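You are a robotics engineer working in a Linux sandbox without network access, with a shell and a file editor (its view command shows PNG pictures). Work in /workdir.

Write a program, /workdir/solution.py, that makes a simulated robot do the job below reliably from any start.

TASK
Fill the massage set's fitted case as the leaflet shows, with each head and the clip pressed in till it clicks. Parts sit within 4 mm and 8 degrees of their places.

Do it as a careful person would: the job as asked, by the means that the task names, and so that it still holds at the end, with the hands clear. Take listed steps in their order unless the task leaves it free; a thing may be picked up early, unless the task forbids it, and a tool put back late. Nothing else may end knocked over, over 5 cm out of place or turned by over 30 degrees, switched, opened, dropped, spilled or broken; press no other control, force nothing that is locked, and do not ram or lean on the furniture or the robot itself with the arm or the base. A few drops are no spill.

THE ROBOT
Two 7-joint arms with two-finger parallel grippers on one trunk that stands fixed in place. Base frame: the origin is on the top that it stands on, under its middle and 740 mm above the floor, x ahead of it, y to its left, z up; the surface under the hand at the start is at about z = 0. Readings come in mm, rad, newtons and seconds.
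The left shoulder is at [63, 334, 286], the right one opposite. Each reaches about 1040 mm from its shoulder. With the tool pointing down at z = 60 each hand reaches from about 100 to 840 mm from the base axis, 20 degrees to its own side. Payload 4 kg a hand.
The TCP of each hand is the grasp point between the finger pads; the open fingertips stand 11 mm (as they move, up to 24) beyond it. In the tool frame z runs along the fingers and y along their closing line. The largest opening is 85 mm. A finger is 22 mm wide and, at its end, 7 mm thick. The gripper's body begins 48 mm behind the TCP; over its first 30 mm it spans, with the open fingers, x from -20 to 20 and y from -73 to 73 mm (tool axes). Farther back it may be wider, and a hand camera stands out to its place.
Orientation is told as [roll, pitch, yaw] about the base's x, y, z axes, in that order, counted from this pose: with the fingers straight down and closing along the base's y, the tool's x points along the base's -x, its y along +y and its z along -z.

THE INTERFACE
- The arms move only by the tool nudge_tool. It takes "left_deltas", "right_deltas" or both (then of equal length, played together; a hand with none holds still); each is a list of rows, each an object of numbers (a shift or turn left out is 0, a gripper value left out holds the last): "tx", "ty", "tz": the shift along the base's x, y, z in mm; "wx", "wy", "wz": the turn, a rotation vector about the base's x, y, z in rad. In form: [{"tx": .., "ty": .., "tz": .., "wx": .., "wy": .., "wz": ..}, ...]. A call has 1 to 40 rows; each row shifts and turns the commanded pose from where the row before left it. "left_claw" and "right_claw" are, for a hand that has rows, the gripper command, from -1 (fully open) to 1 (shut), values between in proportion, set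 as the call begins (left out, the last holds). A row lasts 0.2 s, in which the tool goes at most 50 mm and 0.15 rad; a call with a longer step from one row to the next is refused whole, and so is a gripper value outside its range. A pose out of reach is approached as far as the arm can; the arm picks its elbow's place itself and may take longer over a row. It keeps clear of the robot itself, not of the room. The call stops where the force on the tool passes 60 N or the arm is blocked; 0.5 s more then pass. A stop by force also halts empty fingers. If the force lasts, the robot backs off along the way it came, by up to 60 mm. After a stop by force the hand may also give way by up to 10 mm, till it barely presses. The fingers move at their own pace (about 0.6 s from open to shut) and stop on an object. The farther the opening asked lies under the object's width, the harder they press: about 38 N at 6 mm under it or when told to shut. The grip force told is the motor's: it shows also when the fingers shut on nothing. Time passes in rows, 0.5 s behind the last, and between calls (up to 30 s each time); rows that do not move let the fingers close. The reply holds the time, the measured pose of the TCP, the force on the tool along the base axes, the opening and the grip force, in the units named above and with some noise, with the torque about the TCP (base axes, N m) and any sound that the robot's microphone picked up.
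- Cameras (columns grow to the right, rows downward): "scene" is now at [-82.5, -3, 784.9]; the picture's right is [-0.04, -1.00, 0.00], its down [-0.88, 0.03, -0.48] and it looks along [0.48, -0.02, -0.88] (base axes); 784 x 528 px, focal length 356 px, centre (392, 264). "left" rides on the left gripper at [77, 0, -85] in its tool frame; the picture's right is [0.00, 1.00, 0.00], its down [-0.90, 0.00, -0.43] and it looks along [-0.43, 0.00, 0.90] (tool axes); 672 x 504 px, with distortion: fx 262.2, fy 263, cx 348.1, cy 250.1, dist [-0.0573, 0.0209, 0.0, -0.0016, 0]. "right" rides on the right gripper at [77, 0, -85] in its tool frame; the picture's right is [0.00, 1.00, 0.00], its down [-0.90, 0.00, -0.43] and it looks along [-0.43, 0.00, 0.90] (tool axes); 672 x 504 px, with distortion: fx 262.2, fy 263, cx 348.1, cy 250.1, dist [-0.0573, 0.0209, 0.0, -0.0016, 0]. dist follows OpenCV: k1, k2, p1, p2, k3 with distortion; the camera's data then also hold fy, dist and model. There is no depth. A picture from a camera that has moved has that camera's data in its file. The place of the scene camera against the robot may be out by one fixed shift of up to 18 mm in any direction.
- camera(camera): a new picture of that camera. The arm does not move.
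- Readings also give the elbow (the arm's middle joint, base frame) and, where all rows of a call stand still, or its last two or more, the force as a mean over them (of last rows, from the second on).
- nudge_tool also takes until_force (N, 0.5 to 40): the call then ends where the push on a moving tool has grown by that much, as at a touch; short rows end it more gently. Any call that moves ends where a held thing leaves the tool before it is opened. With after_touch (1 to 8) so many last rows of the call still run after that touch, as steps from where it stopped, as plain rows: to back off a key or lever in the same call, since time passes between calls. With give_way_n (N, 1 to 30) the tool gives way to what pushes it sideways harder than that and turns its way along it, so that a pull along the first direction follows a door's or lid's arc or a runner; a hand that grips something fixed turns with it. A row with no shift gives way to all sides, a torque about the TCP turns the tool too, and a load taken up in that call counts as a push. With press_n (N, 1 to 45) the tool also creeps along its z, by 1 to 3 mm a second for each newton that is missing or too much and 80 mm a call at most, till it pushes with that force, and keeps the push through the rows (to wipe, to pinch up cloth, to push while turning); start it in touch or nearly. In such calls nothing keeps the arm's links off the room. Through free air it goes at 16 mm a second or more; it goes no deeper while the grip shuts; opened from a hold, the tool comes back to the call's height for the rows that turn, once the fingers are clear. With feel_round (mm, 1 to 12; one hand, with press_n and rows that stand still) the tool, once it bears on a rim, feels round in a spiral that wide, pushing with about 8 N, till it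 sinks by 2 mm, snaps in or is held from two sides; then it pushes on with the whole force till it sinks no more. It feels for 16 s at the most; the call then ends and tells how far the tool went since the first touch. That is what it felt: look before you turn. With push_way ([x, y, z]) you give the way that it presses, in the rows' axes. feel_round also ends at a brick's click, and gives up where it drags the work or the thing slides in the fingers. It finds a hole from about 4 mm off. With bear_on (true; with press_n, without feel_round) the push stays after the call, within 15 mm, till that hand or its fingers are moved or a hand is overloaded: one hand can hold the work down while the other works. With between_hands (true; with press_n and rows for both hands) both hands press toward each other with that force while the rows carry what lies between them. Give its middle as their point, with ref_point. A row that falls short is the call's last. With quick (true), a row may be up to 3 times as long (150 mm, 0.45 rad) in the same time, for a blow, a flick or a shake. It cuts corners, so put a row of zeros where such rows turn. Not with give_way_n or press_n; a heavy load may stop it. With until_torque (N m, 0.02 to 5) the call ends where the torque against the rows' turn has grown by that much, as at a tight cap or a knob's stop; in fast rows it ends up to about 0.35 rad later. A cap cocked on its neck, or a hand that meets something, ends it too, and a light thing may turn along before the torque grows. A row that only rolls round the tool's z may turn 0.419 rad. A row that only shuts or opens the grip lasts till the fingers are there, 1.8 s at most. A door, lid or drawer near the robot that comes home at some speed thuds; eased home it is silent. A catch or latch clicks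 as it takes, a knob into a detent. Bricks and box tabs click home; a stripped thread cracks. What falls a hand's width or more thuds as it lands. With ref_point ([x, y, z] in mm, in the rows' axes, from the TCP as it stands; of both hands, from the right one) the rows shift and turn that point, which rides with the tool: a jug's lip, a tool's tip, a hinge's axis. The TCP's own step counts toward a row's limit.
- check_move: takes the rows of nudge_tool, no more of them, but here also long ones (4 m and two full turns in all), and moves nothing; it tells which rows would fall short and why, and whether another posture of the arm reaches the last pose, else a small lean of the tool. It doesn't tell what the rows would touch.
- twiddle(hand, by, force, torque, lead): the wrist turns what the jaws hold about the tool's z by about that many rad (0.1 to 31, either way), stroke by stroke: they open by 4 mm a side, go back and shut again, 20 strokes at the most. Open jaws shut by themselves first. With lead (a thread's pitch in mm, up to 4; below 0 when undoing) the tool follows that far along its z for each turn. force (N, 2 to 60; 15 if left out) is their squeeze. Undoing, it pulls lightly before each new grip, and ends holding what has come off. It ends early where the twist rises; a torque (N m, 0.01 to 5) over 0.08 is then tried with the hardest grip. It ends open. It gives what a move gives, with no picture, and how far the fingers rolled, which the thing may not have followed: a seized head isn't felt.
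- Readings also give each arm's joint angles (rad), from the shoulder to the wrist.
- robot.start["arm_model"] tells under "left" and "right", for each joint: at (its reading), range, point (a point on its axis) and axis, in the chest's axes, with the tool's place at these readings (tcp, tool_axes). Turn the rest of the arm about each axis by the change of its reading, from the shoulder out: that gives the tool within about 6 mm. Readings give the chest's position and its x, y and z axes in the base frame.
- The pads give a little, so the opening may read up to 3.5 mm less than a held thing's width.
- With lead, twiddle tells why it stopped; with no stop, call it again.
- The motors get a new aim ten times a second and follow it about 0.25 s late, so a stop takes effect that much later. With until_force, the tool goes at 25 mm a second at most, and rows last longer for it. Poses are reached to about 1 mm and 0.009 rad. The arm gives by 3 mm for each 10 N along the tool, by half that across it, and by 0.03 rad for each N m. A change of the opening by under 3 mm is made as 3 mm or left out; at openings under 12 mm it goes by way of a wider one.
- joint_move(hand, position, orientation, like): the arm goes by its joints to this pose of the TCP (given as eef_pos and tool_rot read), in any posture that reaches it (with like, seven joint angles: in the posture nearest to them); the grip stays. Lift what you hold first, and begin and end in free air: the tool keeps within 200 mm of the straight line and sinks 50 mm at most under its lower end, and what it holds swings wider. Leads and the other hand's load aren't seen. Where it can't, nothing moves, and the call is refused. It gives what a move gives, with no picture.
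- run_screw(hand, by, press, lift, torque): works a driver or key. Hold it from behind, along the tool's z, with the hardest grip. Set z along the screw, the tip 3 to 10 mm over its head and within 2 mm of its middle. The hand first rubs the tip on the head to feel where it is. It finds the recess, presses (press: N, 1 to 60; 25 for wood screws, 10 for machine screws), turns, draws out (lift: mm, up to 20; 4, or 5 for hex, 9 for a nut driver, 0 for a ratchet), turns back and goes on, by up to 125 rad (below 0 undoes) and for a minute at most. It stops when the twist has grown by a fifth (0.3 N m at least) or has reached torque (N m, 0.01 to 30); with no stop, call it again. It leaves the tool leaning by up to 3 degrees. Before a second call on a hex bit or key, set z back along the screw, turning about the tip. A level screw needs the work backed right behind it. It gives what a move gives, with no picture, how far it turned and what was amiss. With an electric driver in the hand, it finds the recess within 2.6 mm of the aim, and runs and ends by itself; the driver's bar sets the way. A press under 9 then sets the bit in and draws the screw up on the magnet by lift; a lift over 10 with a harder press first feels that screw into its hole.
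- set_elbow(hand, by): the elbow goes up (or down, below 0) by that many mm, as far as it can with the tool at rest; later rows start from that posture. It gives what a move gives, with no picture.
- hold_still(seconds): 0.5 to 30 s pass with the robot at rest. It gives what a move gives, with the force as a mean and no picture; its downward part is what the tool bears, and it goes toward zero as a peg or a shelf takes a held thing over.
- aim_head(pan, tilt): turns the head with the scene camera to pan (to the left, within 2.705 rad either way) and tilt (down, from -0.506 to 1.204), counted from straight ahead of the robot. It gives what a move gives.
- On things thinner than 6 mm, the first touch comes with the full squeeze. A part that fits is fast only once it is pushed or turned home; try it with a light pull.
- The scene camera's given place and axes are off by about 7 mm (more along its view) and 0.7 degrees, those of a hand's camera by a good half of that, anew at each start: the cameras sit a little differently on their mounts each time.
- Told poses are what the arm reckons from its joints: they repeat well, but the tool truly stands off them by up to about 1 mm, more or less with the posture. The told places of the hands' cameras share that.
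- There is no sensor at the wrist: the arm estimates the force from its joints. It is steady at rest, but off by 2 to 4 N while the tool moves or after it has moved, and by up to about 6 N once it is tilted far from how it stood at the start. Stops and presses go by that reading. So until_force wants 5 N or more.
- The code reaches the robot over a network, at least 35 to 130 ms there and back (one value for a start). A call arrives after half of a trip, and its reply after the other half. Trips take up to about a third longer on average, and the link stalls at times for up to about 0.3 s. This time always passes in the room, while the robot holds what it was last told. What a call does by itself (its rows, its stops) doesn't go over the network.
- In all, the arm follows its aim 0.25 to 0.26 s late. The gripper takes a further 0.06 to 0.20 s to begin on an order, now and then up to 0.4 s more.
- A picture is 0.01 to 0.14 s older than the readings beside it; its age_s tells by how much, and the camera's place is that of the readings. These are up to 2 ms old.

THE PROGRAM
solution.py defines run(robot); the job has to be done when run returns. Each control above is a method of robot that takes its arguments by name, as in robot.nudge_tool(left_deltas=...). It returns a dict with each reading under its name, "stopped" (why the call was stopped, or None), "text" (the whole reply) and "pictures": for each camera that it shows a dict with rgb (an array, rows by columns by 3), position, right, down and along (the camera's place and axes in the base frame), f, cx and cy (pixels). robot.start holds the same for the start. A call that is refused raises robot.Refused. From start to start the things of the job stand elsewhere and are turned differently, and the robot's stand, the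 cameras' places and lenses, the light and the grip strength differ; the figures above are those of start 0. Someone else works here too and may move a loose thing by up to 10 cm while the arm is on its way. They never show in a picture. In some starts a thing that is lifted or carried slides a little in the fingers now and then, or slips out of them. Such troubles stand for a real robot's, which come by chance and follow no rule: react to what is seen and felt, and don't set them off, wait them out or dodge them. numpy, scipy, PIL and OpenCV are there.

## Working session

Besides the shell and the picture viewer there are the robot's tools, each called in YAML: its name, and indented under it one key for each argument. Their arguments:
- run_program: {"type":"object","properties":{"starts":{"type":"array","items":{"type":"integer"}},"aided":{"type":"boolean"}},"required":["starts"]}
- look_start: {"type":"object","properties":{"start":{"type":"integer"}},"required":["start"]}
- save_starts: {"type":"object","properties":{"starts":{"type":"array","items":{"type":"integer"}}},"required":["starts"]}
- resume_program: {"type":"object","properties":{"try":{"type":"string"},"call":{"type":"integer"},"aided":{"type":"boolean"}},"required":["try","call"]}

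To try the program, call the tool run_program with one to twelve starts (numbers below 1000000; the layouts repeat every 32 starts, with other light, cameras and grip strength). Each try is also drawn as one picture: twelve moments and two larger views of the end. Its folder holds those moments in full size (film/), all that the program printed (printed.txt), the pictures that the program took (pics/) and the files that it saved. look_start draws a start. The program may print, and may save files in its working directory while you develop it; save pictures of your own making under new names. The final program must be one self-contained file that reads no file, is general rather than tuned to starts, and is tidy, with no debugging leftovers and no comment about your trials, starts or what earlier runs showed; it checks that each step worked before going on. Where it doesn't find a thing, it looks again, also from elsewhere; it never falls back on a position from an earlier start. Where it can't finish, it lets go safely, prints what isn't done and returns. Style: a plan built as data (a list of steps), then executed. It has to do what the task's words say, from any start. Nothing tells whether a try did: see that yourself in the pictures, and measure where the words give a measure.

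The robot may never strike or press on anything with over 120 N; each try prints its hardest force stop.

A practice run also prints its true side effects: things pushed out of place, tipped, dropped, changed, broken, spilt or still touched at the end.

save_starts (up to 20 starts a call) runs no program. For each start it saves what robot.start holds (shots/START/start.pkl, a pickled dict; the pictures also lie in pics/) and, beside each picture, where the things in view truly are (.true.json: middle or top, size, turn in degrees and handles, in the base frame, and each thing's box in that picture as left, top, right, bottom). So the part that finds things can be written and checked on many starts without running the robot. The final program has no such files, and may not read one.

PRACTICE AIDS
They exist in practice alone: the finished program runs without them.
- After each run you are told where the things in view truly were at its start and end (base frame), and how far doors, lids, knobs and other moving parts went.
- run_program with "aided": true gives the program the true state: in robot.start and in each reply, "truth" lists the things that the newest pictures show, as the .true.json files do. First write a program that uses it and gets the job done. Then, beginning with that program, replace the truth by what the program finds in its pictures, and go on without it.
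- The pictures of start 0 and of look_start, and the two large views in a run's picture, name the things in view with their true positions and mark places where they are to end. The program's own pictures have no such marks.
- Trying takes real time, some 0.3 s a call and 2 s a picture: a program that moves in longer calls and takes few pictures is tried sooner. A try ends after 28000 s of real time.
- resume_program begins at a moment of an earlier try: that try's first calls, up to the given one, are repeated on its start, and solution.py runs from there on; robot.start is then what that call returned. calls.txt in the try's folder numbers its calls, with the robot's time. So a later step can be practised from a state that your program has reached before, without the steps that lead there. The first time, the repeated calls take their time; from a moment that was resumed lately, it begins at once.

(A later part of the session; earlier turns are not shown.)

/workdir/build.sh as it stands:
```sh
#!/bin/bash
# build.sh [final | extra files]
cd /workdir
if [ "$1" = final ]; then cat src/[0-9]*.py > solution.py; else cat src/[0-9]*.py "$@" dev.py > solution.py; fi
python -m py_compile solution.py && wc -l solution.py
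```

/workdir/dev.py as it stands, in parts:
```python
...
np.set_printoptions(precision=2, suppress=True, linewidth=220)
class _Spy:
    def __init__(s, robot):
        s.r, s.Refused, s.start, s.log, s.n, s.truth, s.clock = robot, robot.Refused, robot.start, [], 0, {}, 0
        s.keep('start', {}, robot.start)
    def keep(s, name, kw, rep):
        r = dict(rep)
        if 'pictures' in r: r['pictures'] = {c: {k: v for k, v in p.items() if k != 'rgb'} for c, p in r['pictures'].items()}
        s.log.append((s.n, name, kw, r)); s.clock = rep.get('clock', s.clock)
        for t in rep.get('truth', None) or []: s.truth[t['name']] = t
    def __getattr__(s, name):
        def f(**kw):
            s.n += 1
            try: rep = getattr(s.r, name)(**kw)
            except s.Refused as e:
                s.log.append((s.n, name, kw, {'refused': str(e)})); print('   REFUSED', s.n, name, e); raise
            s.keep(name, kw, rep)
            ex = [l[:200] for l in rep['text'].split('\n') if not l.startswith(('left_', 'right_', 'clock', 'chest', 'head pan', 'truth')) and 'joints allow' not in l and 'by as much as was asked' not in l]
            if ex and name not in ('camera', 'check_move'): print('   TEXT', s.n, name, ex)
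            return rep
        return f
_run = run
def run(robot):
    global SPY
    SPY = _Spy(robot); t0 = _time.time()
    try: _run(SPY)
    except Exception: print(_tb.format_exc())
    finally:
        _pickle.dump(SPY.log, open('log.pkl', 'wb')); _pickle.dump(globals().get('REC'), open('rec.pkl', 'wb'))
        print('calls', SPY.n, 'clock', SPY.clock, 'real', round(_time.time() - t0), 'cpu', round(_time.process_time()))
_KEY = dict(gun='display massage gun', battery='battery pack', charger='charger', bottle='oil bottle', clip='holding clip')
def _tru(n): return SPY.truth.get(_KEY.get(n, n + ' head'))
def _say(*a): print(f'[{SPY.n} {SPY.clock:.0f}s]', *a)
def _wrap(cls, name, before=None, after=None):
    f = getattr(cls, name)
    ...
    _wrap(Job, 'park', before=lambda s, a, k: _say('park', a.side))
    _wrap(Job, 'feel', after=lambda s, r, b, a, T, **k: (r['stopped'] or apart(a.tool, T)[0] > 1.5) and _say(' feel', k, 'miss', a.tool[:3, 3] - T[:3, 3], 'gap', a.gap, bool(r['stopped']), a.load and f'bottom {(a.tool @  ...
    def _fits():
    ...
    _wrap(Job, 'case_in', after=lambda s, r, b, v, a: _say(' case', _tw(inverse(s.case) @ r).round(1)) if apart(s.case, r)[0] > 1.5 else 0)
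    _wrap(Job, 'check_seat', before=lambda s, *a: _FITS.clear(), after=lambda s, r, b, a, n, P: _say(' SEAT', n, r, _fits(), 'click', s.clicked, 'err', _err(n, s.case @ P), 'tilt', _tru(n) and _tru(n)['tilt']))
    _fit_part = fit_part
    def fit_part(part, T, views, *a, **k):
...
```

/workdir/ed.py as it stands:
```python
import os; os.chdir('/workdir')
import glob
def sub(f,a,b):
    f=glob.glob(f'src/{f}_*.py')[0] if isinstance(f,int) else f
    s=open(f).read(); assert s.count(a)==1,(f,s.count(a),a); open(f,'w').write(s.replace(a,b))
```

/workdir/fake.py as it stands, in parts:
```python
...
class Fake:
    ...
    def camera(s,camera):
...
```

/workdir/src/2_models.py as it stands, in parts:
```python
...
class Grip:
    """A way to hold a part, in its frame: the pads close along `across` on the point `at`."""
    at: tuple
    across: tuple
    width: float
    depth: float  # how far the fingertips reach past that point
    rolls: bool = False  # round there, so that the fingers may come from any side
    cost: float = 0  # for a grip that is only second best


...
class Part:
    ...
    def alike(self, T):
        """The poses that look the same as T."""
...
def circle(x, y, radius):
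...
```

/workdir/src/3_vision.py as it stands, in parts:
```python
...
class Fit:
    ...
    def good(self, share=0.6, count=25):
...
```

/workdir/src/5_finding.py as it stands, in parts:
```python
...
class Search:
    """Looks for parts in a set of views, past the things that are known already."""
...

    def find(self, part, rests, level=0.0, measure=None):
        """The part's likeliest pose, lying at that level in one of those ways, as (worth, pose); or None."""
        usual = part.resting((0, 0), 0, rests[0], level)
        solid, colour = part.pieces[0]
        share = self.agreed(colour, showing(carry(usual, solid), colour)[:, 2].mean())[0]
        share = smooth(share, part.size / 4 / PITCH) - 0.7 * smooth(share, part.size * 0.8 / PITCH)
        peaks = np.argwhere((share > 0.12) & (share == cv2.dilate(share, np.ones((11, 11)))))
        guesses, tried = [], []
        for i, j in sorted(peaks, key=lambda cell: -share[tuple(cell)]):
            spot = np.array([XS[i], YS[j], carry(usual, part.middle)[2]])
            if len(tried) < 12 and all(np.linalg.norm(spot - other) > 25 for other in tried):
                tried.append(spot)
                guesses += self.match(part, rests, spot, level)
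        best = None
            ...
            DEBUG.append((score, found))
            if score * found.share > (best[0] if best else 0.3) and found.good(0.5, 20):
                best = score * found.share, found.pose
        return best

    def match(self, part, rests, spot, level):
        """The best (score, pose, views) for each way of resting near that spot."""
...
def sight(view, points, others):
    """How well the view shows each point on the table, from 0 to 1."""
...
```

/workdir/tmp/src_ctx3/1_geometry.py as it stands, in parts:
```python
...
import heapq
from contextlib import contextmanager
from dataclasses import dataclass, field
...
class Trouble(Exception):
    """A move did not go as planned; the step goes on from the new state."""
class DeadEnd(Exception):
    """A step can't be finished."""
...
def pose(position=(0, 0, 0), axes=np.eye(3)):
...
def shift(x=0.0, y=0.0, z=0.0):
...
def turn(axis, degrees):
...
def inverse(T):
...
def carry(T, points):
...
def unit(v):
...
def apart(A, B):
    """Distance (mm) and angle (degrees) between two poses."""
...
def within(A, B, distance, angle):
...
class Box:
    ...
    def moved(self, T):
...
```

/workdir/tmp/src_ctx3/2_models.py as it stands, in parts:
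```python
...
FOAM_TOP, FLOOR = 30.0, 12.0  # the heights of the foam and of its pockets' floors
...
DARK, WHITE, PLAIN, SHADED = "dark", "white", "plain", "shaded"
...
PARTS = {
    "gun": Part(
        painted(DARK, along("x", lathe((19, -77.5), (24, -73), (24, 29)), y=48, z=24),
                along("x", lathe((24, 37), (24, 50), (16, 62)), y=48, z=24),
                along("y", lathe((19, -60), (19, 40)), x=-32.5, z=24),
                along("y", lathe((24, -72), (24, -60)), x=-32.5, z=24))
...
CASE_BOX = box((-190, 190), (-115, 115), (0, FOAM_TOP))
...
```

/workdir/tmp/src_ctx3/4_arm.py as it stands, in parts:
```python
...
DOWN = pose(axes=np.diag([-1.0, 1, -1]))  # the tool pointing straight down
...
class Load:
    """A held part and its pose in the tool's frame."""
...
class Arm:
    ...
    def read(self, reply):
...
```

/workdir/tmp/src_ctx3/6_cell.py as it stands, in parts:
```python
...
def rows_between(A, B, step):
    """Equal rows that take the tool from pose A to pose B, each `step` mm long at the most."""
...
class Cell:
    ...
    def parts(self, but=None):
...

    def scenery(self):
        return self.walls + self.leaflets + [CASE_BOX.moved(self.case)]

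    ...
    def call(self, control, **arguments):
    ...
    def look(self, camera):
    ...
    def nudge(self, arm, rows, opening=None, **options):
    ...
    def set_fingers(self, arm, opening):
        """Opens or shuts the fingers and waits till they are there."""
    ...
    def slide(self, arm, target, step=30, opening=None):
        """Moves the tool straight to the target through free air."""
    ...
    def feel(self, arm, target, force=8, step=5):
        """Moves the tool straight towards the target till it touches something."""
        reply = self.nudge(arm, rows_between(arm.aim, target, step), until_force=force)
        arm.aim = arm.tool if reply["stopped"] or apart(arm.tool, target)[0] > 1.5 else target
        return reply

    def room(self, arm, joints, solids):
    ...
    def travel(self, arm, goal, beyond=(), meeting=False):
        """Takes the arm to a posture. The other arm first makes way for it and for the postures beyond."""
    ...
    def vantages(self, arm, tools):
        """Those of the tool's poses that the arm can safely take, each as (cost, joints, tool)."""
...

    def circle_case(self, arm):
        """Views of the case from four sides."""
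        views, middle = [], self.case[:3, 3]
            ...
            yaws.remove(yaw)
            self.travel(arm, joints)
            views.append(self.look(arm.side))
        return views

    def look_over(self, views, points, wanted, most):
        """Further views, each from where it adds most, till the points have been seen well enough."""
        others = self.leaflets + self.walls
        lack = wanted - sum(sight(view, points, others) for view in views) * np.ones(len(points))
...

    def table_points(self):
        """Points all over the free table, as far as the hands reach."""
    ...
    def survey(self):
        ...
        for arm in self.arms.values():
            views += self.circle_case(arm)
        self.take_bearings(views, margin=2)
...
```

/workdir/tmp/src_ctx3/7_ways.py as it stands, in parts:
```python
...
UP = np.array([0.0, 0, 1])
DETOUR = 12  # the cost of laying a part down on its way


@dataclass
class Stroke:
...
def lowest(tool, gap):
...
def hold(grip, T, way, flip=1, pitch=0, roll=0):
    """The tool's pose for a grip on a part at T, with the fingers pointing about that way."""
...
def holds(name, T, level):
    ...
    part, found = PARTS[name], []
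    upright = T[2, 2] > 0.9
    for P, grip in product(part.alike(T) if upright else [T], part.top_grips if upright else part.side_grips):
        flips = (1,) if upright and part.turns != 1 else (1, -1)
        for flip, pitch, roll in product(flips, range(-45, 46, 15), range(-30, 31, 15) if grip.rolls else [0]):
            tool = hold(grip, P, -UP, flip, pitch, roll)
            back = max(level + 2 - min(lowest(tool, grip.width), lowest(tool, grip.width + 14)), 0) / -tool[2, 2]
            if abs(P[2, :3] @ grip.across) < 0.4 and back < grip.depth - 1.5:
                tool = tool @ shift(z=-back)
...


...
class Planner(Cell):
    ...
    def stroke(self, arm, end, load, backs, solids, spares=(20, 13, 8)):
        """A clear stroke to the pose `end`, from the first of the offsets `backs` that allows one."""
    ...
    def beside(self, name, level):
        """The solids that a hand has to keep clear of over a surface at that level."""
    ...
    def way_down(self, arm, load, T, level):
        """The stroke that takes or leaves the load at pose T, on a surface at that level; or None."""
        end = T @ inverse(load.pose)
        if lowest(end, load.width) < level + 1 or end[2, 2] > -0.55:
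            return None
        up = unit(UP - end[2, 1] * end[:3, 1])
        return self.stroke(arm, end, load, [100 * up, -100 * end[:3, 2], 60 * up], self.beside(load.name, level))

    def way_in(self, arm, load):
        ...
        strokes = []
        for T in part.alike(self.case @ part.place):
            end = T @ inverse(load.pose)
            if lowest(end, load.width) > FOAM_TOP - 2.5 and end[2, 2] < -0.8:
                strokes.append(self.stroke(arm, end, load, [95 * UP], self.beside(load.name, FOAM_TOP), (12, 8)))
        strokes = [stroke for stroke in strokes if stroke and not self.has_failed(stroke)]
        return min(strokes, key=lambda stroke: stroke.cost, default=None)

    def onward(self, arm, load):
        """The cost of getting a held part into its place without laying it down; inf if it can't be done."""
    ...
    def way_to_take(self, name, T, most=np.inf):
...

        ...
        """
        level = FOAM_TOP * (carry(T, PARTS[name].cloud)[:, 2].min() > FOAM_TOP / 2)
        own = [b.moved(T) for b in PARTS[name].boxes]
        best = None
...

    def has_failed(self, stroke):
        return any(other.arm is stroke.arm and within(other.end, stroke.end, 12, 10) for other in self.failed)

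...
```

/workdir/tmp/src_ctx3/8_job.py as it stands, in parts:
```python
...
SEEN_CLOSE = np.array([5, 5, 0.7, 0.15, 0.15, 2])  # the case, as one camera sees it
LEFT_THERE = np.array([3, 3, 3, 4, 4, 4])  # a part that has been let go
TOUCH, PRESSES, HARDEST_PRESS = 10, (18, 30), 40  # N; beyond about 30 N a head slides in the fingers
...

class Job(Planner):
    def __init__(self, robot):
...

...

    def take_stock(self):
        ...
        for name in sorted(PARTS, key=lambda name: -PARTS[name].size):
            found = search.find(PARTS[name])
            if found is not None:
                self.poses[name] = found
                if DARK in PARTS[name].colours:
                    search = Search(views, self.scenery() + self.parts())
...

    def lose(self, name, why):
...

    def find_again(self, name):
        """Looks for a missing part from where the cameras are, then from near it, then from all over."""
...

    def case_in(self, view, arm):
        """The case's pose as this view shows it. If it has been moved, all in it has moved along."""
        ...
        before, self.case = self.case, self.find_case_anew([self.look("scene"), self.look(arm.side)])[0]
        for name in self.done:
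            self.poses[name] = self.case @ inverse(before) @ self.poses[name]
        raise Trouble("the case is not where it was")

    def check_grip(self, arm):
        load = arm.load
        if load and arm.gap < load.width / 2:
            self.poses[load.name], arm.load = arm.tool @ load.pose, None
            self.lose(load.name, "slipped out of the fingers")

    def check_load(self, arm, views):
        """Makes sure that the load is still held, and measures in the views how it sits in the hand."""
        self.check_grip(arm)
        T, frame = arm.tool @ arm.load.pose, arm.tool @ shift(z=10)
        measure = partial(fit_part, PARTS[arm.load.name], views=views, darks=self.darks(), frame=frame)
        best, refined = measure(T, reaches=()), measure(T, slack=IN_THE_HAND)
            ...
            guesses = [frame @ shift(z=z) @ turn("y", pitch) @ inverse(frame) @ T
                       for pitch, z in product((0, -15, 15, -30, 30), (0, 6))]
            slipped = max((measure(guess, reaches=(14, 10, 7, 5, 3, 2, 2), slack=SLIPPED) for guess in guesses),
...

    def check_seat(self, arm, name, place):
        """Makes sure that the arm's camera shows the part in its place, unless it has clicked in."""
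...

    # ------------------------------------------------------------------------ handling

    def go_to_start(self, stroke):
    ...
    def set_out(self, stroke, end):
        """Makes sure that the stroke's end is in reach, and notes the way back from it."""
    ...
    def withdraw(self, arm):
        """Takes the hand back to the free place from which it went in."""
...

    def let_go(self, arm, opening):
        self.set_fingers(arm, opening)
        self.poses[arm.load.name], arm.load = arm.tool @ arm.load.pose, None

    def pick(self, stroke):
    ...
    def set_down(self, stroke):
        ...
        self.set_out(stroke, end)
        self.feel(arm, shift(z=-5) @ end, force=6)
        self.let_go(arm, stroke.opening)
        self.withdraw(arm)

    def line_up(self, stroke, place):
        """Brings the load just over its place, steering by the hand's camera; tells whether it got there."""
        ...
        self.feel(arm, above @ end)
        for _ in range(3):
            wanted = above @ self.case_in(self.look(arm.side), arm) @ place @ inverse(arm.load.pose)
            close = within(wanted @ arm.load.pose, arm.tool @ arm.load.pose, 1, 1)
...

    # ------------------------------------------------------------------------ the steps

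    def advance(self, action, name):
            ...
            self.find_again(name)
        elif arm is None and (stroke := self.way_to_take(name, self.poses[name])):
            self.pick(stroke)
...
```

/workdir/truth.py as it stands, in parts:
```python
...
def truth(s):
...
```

View /workdir/tmp/a.png

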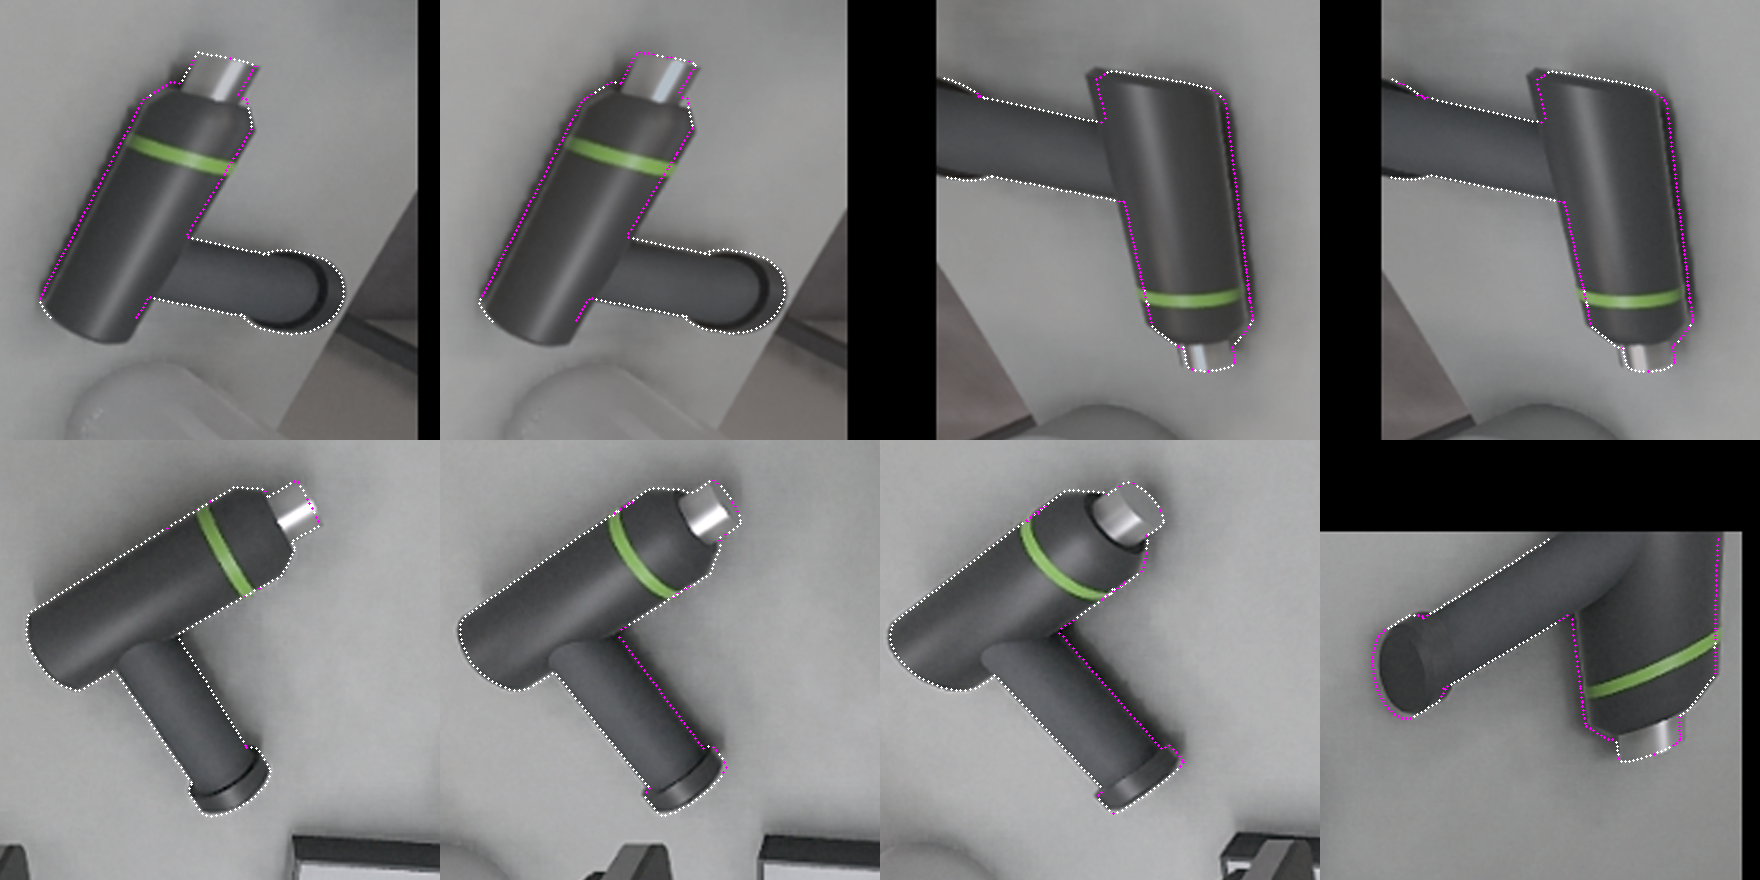

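```bash
cd /workdir && python - <<'E'
from ed import sub
sub(5,"(best[0] if best else 0.3) and found.good(0.5, 20)","(best[0] if best else 0.25) and found.good(0.4, 20)")
# ---- arm
sub(4,'''    width: float

    def boxes(self, tool):''','''    width: float
    misses: tuple = ()  # the tool's poses at which it did not go in

    def boxes(self, tool):''')
# ---- cell
sub(6,'''        reply = self.nudge(arm, rows_between(arm.aim, target, step), until_force=force)
        arm.aim = arm.tool if reply["stopped"] or apart(arm.tool, target)[0] > 1.5 else target
        return reply
''','''        way = unit(target[:3, 3] - arm.aim[:3, 3])
        touched = bool(self.nudge(arm, rows_between(arm.aim, target, step), until_force=force)["stopped"])
        arm.aim = pose(touched * ((arm.tool - target)[:3, 3] @ way) * way) @ target
        return touched
''')
sub(6,'''till it touches something."""''','''till it touches something; tells whether it did."""''')
a=open('src/6_cell.py').read()
old=a[a.index('    def circle_case('):a.index('    def look_over(')]
sub(6,old,'''    def circle(self, arm, middle, heights, most):
        """Views of a place from up to four sides, from those heights in turn."""
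        homeward = unit((arm.points[1] - middle) * (1, 1, 0))
        views, sides = [], [0, 1, 2, 3]
        while sides and len(views) < most:
            options = []
            for side, aside in product(sides, (0, 80, -80, 160, 240)):
                spot = middle + homeward * aside + (0, 0, heights[side % len(heights)])
                for cost, joints, _ in self.vantages(arm, [pose(spot) @ turn("z", 90 * side) @ DOWN]):
                    options.append((cost + abs(aside) / 50, side, joints))
            if not options:
                break
            _, side, joints = min(options, key=lambda option: option[0])
            sides.remove(side)
            with suppress(Trouble):
                self.travel(arm, joints)
                views.append(self.look(arm.side))
        return views

''')
sub(6,'''            try:
                self.travel(arm, joints)
            except Trouble:
                continue
            more.append(self.look(arm.side))
            lack -= sight(more[-1], points, others)
''','''            with suppress(Trouble):
                self.travel(arm, joints)
                more.append(self.look(arm.side))
                lack -= sight(more[-1], points, others)
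''')
sub(6,"views += self.circle_case(arm)","views += self.circle(arm, self.case[:3, 3], (170, 240), most=4)")
sub(1,"from contextlib import contextmanager","from contextlib import contextmanager, suppress")
# ---- ways
sub(7,'''    upright = T[2, 2] > 0.9
    for P, grip in product(part.alike(T) if upright else [T], part.top_grips if upright else part.side_grips):
        flips = (1,) if upright and part.turns != 1 else (1, -1)
''','''    on_end = abs(T[2, 2]) > 0.9
    grips = part.side_grips if T[2, 2] < 0.9 and part.side_grips else part.top_grips
    for P, grip in product(part.alike(T) if on_end else [T], grips):
        if abs(P[2, :3] @ grip.across) > 0.45:
            continue
        flips = (1,) if on_end and part.turns != 1 else (1, -1)
''')
sub(7,"if abs(P[2, :3] @ grip.across) < 0.4 and back < grip.depth - 1.5:","if back < grip.depth - 1.5:")
sub(7,'''        """The stroke that takes or leaves the load at pose T, on a surface at that level; or None."""
        end = T @ inverse(load.pose)
        if lowest(end, load.width) < level + 1 or end[2, 2] > -0.55:
            return None
        up = unit(UP - end[2, 1] * end[:3, 1])
''','''        """The stroke that takes or leaves the load at pose T, on a surface at that level; or None."""
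        end = T @ inverse(load.pose)
        short = max(level + 1 - lowest(end, load.width), 0)
        if short > (LAST_DROP if load is arm.load else 0) or end[2, 2] > -0.55:
            return None
        end, up = shift(z=short) @ end, unit(UP - end[2, 1] * end[:3, 1])
''')
sub(7,'''            if lowest(end, load.width) > FOAM_TOP - 2.5 and end[2, 2] < -0.8:
''','''            if (lowest(end, load.width) > FOAM_TOP - (LAST_DROP if load is arm.load else 2.5) and end[2, 2] < -0.8
                    and not any(within(end, missed, 12, 10) for missed in load.misses)):
''')
sub(7,'''on its way

''','''on its way
LAST_DROP = 6  # how far a held part may have to fall where the fingertips come down first

''')
sub(7,'''        level = FOAM_TOP * (carry(T, PARTS[name].cloud)[:, 2].min() > FOAM_TOP / 2)
        own''','''        level = FOAM_TOP * self.over_case(carry(T, PARTS[name].middle))
        own''')
sub(7,'''    def has_failed(self''','''    def way_to_touch(self, name, spot):
        """The stroke that sets shut fingers on that spot of a part that is in its place; or None."""
        T, solids = self.place_of(name), self.beside(name, FOAM_TOP)
        ends = [hold(Grip(spot, (0, 1, 0), 0, 0), T, -UP, flip) for flip in (1, -1)]
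        strokes = [self.stroke(arm, end, Load(name, inverse(end) @ T, 0), [50 * UP], solids, (0,))
                   for arm, end in product(self.arms.values(), ends)]
        return self.cheapest(strokes)

    def cheapest(self, strokes):
        strokes = [stroke for stroke in strokes if stroke and not self.has_failed(stroke)]
        return min(strokes, key=lambda stroke: stroke.cost, default=None)

    def has_failed(self''')
sub(7,'''        strokes = [stroke for stroke in strokes if stroke and not self.has_failed(stroke)]
        return min(strokes, key=lambda stroke: stroke.cost, default=None)

    def onward''','''        return self.cheapest(strokes)

    def onward''')
sub(7,"part.alike(self.case @ part.place)","part.alike(self.place_of(load.name))")
sub(6,'''    def scenery(self):''','''    def place_of(self, name):
        return self.case @ PARTS[name].place

    def over_case(self, point):
        return (np.abs(carry(inverse(self.case), point)) < CASE_BOX.half)[:2].all()

    def scenery(self):''')

# ---- job
a=open('src/8_job.py').read()
def part(x,y): return a[a.index(x):a.index(y)]
sub(8,part('LEFT_THERE =','class Job('),'''FALLEN = np.array([20, 20, 6, 10, 10, 20])  # a part that may lean on something
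TOUCH, PRESSES = 10, (18, 24, 30)  # N
GIVE, SPLAY = 0.57, 0.13  # mm for each N of push by which the arm gives way upward and outward
MOVES_PER_STEP = 24


''')
sub(8,'''            found = search.find(PARTS[name])
            if found is not None:
                self.poses[name] = found
''','''            if found := search.find(PARTS[name], PARTS[name].rests[:1]):
                self.poses[name] = found[1]
''')
sub(8,part('    def find_again(','    def case_in('),'''    def search_for(self, name, views):
        """The part's likeliest pose on the table, on the foam or in a pocket; or None."""
        part, case = PARTS[name], [CASE_BOX.moved(self.case)]
        known, darks = self.walls + self.leaflets + self.parts(), self.darks()
        measure = partial(fit_part, others=known + case, darks=darks, slack=FALLEN)
        above = Search(views, known + darks * (DARK in part.colours))
        found = [above.find(part, part.rests, level, measure, self.over_case) for level in (FOAM_TOP, FLOOR + 4)]
        found.append(Search(views, known + case).find(part, part.rests, 0, measure))
        return max(filter(None, found), key=lambda option: option[0], default=(0, None))[1]

    def find_again(self, name):
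        """Looks for a missing part where it was and then all over, till it has been seen from close by."""
        part, spot = PARTS[name], self.lost.get(name)
        self.call("hold_still", seconds=1.5)
        views = [self.look(camera) for camera in self.fixes]
        for _ in range(6):
            if spot is None:
                views += self.look_over([], self.table_points(), wanted=2, most=6)
            else:
                close = []
                for arm in sorted(self.arms.values(), key=lambda arm: np.linalg.norm(arm.points[1] - spot)):
                    close += self.circle(arm, spot * (1, 1, 0), (170,), most=3 - len(close))
                views += close
            views.append(self.look("scene"))
            circled, T = spot, self.search_for(name, views)
            spot = None if T is None else carry(T, part.middle)
            if spot is not None and circled is not None and np.hypot(*(spot - circled)[:2]) < 90:
                self.poses[name] = T
                self.clutter = [b for b in self.clutter if np.hypot(*(b.frame[:2, 3] - spot[:2])) > part.size]
                return
        raise DeadEnd(f"the {name} is not in sight")

    def refit(self, stroke, share):
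        """Measures where the part lies, with the camera of the hand that is about to take it."""
        name = stroke.load.name
        if within(self.poses[name], self.place_of(name), 9, 1):  # its pocket holds it
            return self.poses[name]
        found = fit_part(PARTS[name], self.poses[name], [self.look(stroke.arm.side)], self.parts(but=name),
                         self.darks(but=name), reaches=(9, 7, 5, 3, 2, 2))
        if not found.good(share, 15):
            self.lose(name, "is not where it was")
        self.poses[name] = found.pose
        return found.pose

''')
sub(8,part('    def check_grip(','    def check_load('),'''    def check_grip(self, arm):
        load = arm.load
        if load and arm.gap < load.width / 2:
            self.poses[load.name], arm.load = arm.tool @ load.pose, None
            place = self.place_of(load.name)
            if PARTS[load.name].tops and np.hypot(*(self.poses[load.name] - place)[:2, 3]) < 8:
                self.poses[load.name] = place
                raise Trouble(f"the {load.name} slipped out over its pocket")
            self.lose(load.name, "slipped out of the fingers")

''')
sub(8,"for pitch, z in product((0, -15, 15, -30, 30), (0, 6))]","for pitch, z in product(range(-45, 46, 15), (0, 6))]")
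sub(8,part('    def check_seat(','    # ------------------------------------------------------------------------ handling'),'''    def check_seat(self, name):
        """Feels with a fingertip whether a part that has been laid in is right down in its pocket."""
        for spot in PARTS[name].tops:
            if stroke := self.way_to_touch(name, spot):
                self.go_to_start(stroke)
                self.set_out(stroke, stroke.end)
                if not self.feel(stroke.arm, shift(z=-15) @ stroke.end):
                    self.lose(name, "is not in its pocket")
                if stroke.arm.tool[2, 3] - stroke.end[2, 3] > SEATED:
                    self.press(stroke.arm, PRESSES[0], sink=8)
                high = stroke.arm.tool[2, 3] - stroke.end[2, 3]
                self.withdraw(stroke.arm)
                if high > SEATED:
                    self.poses[name] = shift(z=high * 0.6) @ self.poses[name]
                    raise Trouble(f"the {name} stands {high:.0f} mm too high")
                if high < -SEATED:
                    self.lose(name, "is not in its pocket")
        self.done.append(name)

''')
sub(8,"MOVES_PER_STEP = 24","SEATED = 3  # mm by which a part that is right down may seem to stand too high\nMOVES_PER_STEP = 24")
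sub(8,'''    def let_go(self, arm, opening):
        self.set_fingers(arm, opening)
        self.poses[arm.load.name], arm.load = arm.tool @ arm.load.pose, None
''','''    def let_go(self, stroke, T):
        """Opens the fingers and leaves the load at pose T."""
        self.set_fingers(stroke.arm, stroke.opening)
        self.poses[stroke.load.name], stroke.arm.load = T, None
''')
sub(8,'''        self.feel(arm, shift(z=-5) @ end, force=6)
        self.let_go(arm, stroke.opening)
''','''        self.feel(arm, shift(z=-8) @ end)
        self.check_grip(arm)
        T = end @ arm.load.pose
        self.let_go(stroke, shift(z=-carry(T, PARTS[arm.load.name].cloud)[:, 2].min()) @ T)
''')
sub(8,part('    def line_up(','    # ------------------------------------------------------------------------ the steps'),'''    def miss(self, stroke, why):
        """Notes that the load, as it is held now, did not go in by that stroke."""
        self.check_grip(stroke.arm)
        stroke.arm.load.misses += (stroke.end,)
        raise Trouble(f"the {stroke.load.name} {why}")

    def line_up(self, stroke, place):
        """Brings the load just over its place, steering by the hand's camera; tells whether it got there."""
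        arm, above = stroke.arm, shift(z=FOAM_TOP + 4 - FLOOR)
        view = self.look(arm.side)
        self.check_load(arm, [view])
        end = self.case_in(view, arm) @ place @ inverse(arm.load.pose)
        if not within(end, stroke.end, 8, 8):
            return False
        self.set_out(stroke, end)
        self.slide(arm, shift(z=85) @ end)
        if self.feel(arm, above @ end):
            self.miss(stroke, "met something on its way in")
        for k in range(3):
            view = self.look(arm.side)
            if k == 0 and self.has_slid(arm, view):
                return False
            wanted = above @ self.case_in(view, arm) @ place @ inverse(arm.load.pose)
            close = within(wanted @ arm.load.pose, arm.tool @ arm.load.pose, 1, 1)
            self.slide(arm, wanted @ inverse(arm.tool) @ arm.aim)
            if close:
                break
        return True

    def has_slid(self, arm, view):
        """Whether the view shows that the load has moved in the fingers since it was last measured."""
        before = arm.load.pose
        self.check_load(arm, [view])
        if within(before, arm.load.pose, 3, 4):
            arm.load.pose = before
        return arm.load.pose is not before

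    def height(self, arm):
        """How much farther the load can be lowered into its pocket."""
        self.check_grip(arm)
        return min((arm.tool @ arm.load.pose)[2, 3] - FLOOR, lowest(arm.tool, arm.gap) - FOAM_TOP)

    def lower_in(self, stroke, allowed):
        """Lowers the load into its pocket; where it stops higher than allowed, the hand feels for the opening."""
        arm = stroke.arm
        self.feel(arm, shift(z=-self.height(arm) - 12) @ arm.aim, force=TOUCH, step=3)
        if self.height(arm) > allowed and not self.clicked:
            self.nudge(arm, [{}] * 2, press_n=TOUCH, feel_round=4, push_way=[0, 0, -1])
            arm.aim = arm.tool
        if self.height(arm) > ENTERED and not self.clicked:
            self.miss(stroke, "stays on the rim")

    def press(self, arm, force, sink):
        """Pushes straight down on something that may sink by that much, and eases off again."""
        start, inward = arm.aim, unit((arm.points[1] - arm.aim[:3, 3]) * (1, 1, 0))
        self.feel(arm, pose(force * (SPLAY * inward - GIVE * UP) - sink * UP) @ start, force=force, step=2)
        eased = shift(z=arm.tool[2, 3] - start[2, 3]) @ start
        self.nudge(arm, rows_between(arm.aim, eased, 8))
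        arm.aim = eased

    def press_home(self, stroke):
        """Presses ever harder till the load clicks, lifting it a little between the tries."""
        arm = stroke.arm
        for k, force in enumerate(PRESSES):
            if self.clicked:
                break
            if k:
                self.feel(arm, shift(z=3) @ arm.aim)
            self.press(arm, force, sink=max(self.height(arm), 2))
        if not self.clicked:
            self.miss(stroke, "does not click")

    def put_in(self, action, stroke):
        name, place = stroke.load.name, inverse(self.case) @ stroke.end @ stroke.load.pose
        self.go_to_start(stroke)
        if not self.line_up(stroke, place):
            return
        self.clicked = False
        self.lower_in(stroke, allowed=ENTERED if action == "press" else SEATED)
        if action == "press":
            self.press_home(stroke)
            self.done.append(name)
        self.let_go(stroke, self.place_of(name))
        self.withdraw(stroke.arm)

''')
sub(8,"SEATED = 3  # mm by which a part that is right down may seem to stand too high","SEATED, ENTERED = 3, 9  # the heights over its seat up to which a part counts as right down, and as past the rim")
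sub(8,'''        elif arm is None and (stroke := self.way_to_take''','''        elif arm is None and action == "lay" and within(self.poses[name], self.place_of(name), 1, 1):
            self.check_seat(name)
        elif arm is None and (stroke := self.way_to_take''')
sub(8,'''        for name in self.done:
            self.poses[name] = self.case @ inverse(before) @ self.poses[name]
''','''        for name, T in self.poses.items():
            if within(T, before @ PARTS[name].place, 9, 1):
                self.poses[name] = self.case @ inverse(before) @ T
''')
sub(5,"def find(self, part, rests, level=0.0, measure=None):","def find(self, part, rests, level=0.0, measure=None, where=lambda spot: True):")
sub(5,"if len(tried) < 12 and all(","if len(tried) < 12 and where(spot) and all(")
# ---- dev
sub('dev.py',"""after=lambda s, r, b, a, T, **k: (r['stopped'] or apart(a.tool, T)[0] > 1.5) and _say(' feel', k, 'miss', a.tool[:3, 3] - T[:3, 3], 'gap', a.gap, bool(r['stopped']),""","""after=lambda s, r, b, a, T, **k: (r or apart(a.tool, T)[0] > 1.5) and _say(' feel', k, 'miss', a.tool[:3, 3] - T[:3, 3], 'F', a.force, 'gap', a.gap, r,""")
d=open('dev.py').read(); l=[x for x in d.split('\n') if "'check_seat'" in x][0]
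sub('dev.py',l,"""    _wrap(Job, 'carry_out', after=lambda s, r, b, a, n: _say(' SEAT', n))""")
E
sed -n '/def way_to_set_down/,$p' src/7_ways.py; ./build.sh
```

```text
    def way_to_set_down(self, arm, load, useful=True):
        """The stroke that lays the load on a free spot; if `useful`, one from which it gets on directly."""
        part, solids = PARTS[load.name], self.beside(load.name, 0)
        spots = np.array(list(product(range(120, 620, 25), range(-560, 600, 25), [20])), float)
        room = clearance(spots[:, None], part.size - 10, solids)
        costs = np.hypot(spots[:, 0] - 300, spots[:, 1]) / 150 + (40 - room) / 8 + 100 * (room < 15)
        for _ in range(25):
            spot = spots[costs.argmin()]
            if costs.min() > 100:
                break
            costs[np.linalg.norm(spots - spot, axis=1) < 60] = np.inf
            options = []
            for rest, yaw in product(part.rests, range(0, 360, 30)):
                T = part.resting(spot, yaw, rest)
                stroke = self.way_down(arm, load, T, 0)
                if stroke and clearance(carry(T, part.skin), 0, solids) > 15 and not self.has_failed(stroke):
                    options.append((stroke, T))
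            for stroke, T in sorted(options, key=lambda option: option[0].cost)[:5]:
                if not useful or self.way_to_take(load.name, T, most=DETOUR):
                    return stroke
        return None

    def way_straight_down(self, arm):
        """The stroke that lowers the load onto whatever lies under it."""
        end = shift(z=-carry(arm.tool @ arm.load.pose, PARTS[arm.load.name].cloud)[:, 2].min()) @ arm.tool
        return Stroke(arm, arm.load, arm.tool, end, np.array([arm.joints] * 2), min(arm.load.width + 15, OPEN), 0)


1965 solution.py
```

```bash
cd /workdir && python - <<'E'
from ed import sub
a=open('src/8_job.py').read()
def part(x,y): return a[a.index(x):a.index(y)]
sub(8,part('    def has_slid(','    def height('),'')
sub(8,'''        for k in range(3):
            view = self.look(arm.side)
            if k == 0 and self.has_slid(arm, view):
                return False
            wanted = above @ self.case_in(view, arm) @''','''        for _ in range(3):
            wanted = above @ self.case_in(self.look(arm.side), arm) @''')
sub(8,'''        if not found.good(share, 15):
''','''        if not found.good(share, 15):
            self.failed.append(stroke)
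''')
sub(8,'''            self.done.append(name)
        self.let_go(stroke, self.place_of(name))
''','''        self.let_go(stroke, self.place_of(name))
        if self.clicked and action == "press":
            self.done.append(name)
''')
sub(8,'''        arm = stroke.arm
        self.go_to_start(stroke)
        self.check_load(arm, [self.look(arm.side)])
        end = stroke.end @ stroke.load.pose @ inverse(arm.load.pose)
''','''        arm, T = stroke.arm, stroke.end @ stroke.load.pose
        self.go_to_start(stroke)
        self.check_load(arm, [self.look(arm.side)])
        end = T @ inverse(arm.load.pose)
''')
sub(8,'''        T = end @ arm.load.pose
        self.let_go''','''        self.let_go''')
sub(8,'''        for _ in range(6):
            if spot is None:
                views += self.look_over([], self.table_points(), wanted=2, most=6)
''','''        for k in range(6):
            if spot is None:
                views += self.look_over(views, self.table_points(), wanted=2 + k, most=5)
''')
sub('dev.py','''    try: _run(SPY)
''','''    try:
        _run(SPY)
        if 'truth' in robot.start: _final()
''')
sub('dev.py','''def _say(''','''def _final():
    SPY.truth = {}
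    for c in ('left', 'right', 'scene'): SPY.camera(camera=c)
    c = SPY.truth['fitted case']; C = shift(*c['centre'][:2]) @ turn('z', c['yaw']); out = []; bad = []
    for n, p in PARTS.items():
        t = _tru(n)
        if not t: out.append(n + ' unseen'); continue
        e = np.linalg.norm(carry(C @ p.place, p.middle) - t['centre']); per = {0: 0, 1: 360, 2: 180}[p.turns]
        y = per and abs((t['yaw'] - c['yaw'] + per / 2) % per - per / 2)
        out.append(f"{n} {e:.1f}/{t['tilt']}/{y:.0f}")
        if e > 3.5 or t['tilt'] > 6 or y > 6: bad.append(n)
    print('FINAL', 'BAD ' + str(bad) if bad else 'OK', ' '.join(out))
def _say(''')
E
cat > brief.py <<'E'
import sys,glob,re
for a in [x for x in sys.argv[1:] if x!='-v']:
  for f in sorted(glob.glob(f'/workdir/runs/{a}*/printed.txt')):
    out=[];cur=None
    for l in open(f):
        l=l.rstrip()
        if '=====' in l: cur=[l.split()[-1]+l.split()[0]+':']; out.append(cur); continue
        if cur is None:
            if 'stock' in l: print(f.split('/')[-2],'stock',[x for x in re.findall(r"'(\w+)': (\w+)",l) if x[1]=='None' or int(x[1])>4])
            elif 'park' not in l: print('  ',l[:200])
            continue
        if ' stroke ' in l: cur.append(l.split()[3][0].upper()+('t' if ' w 0 ' in l else l.split('lean ')[1].split()[0]))
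        elif 'handover' in l: cur.append('x')
        elif ' feel ' in l and "'force': 10" in l: cur.append('b'+l.split()[-1])
        elif ' feel ' in l and 'force' in l: cur.append('p'+l.split("'force': ")[1][:2])
        elif ' feel ' in l and 'gap 0.' in l: cur.append('h%.1f'%(float(l[l.index('miss [')+6:].split(']')[0].split()[2])-15))
        elif ' feel ' in l and 'True' in l: cur.append('touch')
        elif 'heard' in l: cur.append(re.search(r'heard: ([\w ,]+)',l).group(1))
        elif 'first touch' in l: cur.append('round'+l[l.index('touch: ')+7:l.index(']')+1].replace(' ',''))
        elif 'SEAT' in l: pass
        elif 'REFUSED' in l: cur.append('refused')
        elif 'FIND' in l: cur.append('FIND'+l.split()[0])
        elif ' found ' in l: cur.append('found'+l[l.index(' [',5):l.index('{')]+'tilt'+l.split("'tilt': ")[1].split(',')[0]+' z'+l.split("'foot_top_z': [")[1].split(',')[0] if '{' in l else 'found?')
        elif ' load ' in l and ' +' in l: cur.append('slip?'+l[l.rindex(' [',0,l.index(' err')):l.index(' gap')].replace('  ',' ') if ' err' in l else 'slip?')
        elif l.startswith(('FINAL','calls')): out.append([l if 'BAD' in l or 'calls' in l else 'FINAL OK worst '+str(max(map(float,re.findall(r' ([\d.]+)/',l))))+' unseen '+str(l.count('unseen'))])
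        elif not l.startswith(('[',' ')): cur.append('<'+l.split(': ',1)[-1][:80]+'>')
    plain=r'^\w+\[\d+: [LR]\d+ (x )?(refused )?[LR]\d+ (refused )?b[\d.]+ (round\S+ )?(snap ?|p18 ?|[LR]t h-?[01]\.\d ?)+(<The case is filled.>)?$'
    for c in out:
        s=' '.join(c)
        if '-v' in sys.argv or not re.match(plain,s): print('  ',s[:900])
E
./build.sh && python t_plan.py 0 7 8 14 | cut -c1-400
```

```text
1969 solution.py
0 8 s gun l0(1) | clip r0(3)x | ball r15(3)x | flat l30(7)x | bullet l0(5)x | fork r30(6)x | cushion r15(5)x | wedge l15(5)x | dome r15(2)x | battery l0(1) | charger r0(1) | bottle r0(1)
7 11 s gun r0(1) | clip r0(3)x | ball l15(6)x | flat r0(5)x | bullet l0(4)x | fork r0(1)x | cushion r21(6)x | wedge r0(3)x | dome r15(16)>[182.  37.]l0(3)x | battery l0(1) | charger r15(3) | bottle r0(1)
8 10 s gun l30(16)>[ 520. -310.]r0(1) | clip r0(14)>[295. -33.]l0(4)x | ball r30(5)x | flat r0(5)x | bullet r0(3)x | fork l15(22)>[311. -89.]r15(4)x | cushion l0(2)x | wedge r15(2)x | dome r15(2)x | battery l0(2) | charger r0(1) | bottle l0(1)
14 10 s gun l0(3) | clip l0(13)>[420.  -8.]r0(4)x | ball l0(2)x | flat l0(7)x | bullet l0(3)x | fork l0(1)x | cushion r0(3)x | wedge l0(2)x | dome l0(3)x | battery l15(8) | charger r0(2) | bottle r0(1)
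```

```bash
cd /workdir && python - <<'E'
from ed import sub
sub('dev.py','''class _Spy:''','''_print, _LINES = print, []
def print(*a):
    s = ' '.join(map(str, a)); _LINES.append(s)
    if s.startswith(('FINAL BAD', 'Stopping', 'Not in', 'The case', 'Traceback', 'calls')): _print(s[:1500] if s.startswith('Tr') else s[:150])
class _Spy:''')
sub('dev.py','''round(_time.process_time()))
''','''round(_time.process_time()))
        open('dbg.txt', 'w').write('\\n'.join(_LINES) + '\\n')
''')
sub('brief.py','printed.txt','dbg.txt')
E
./build.sh
```

```text
1974 solution.py
```

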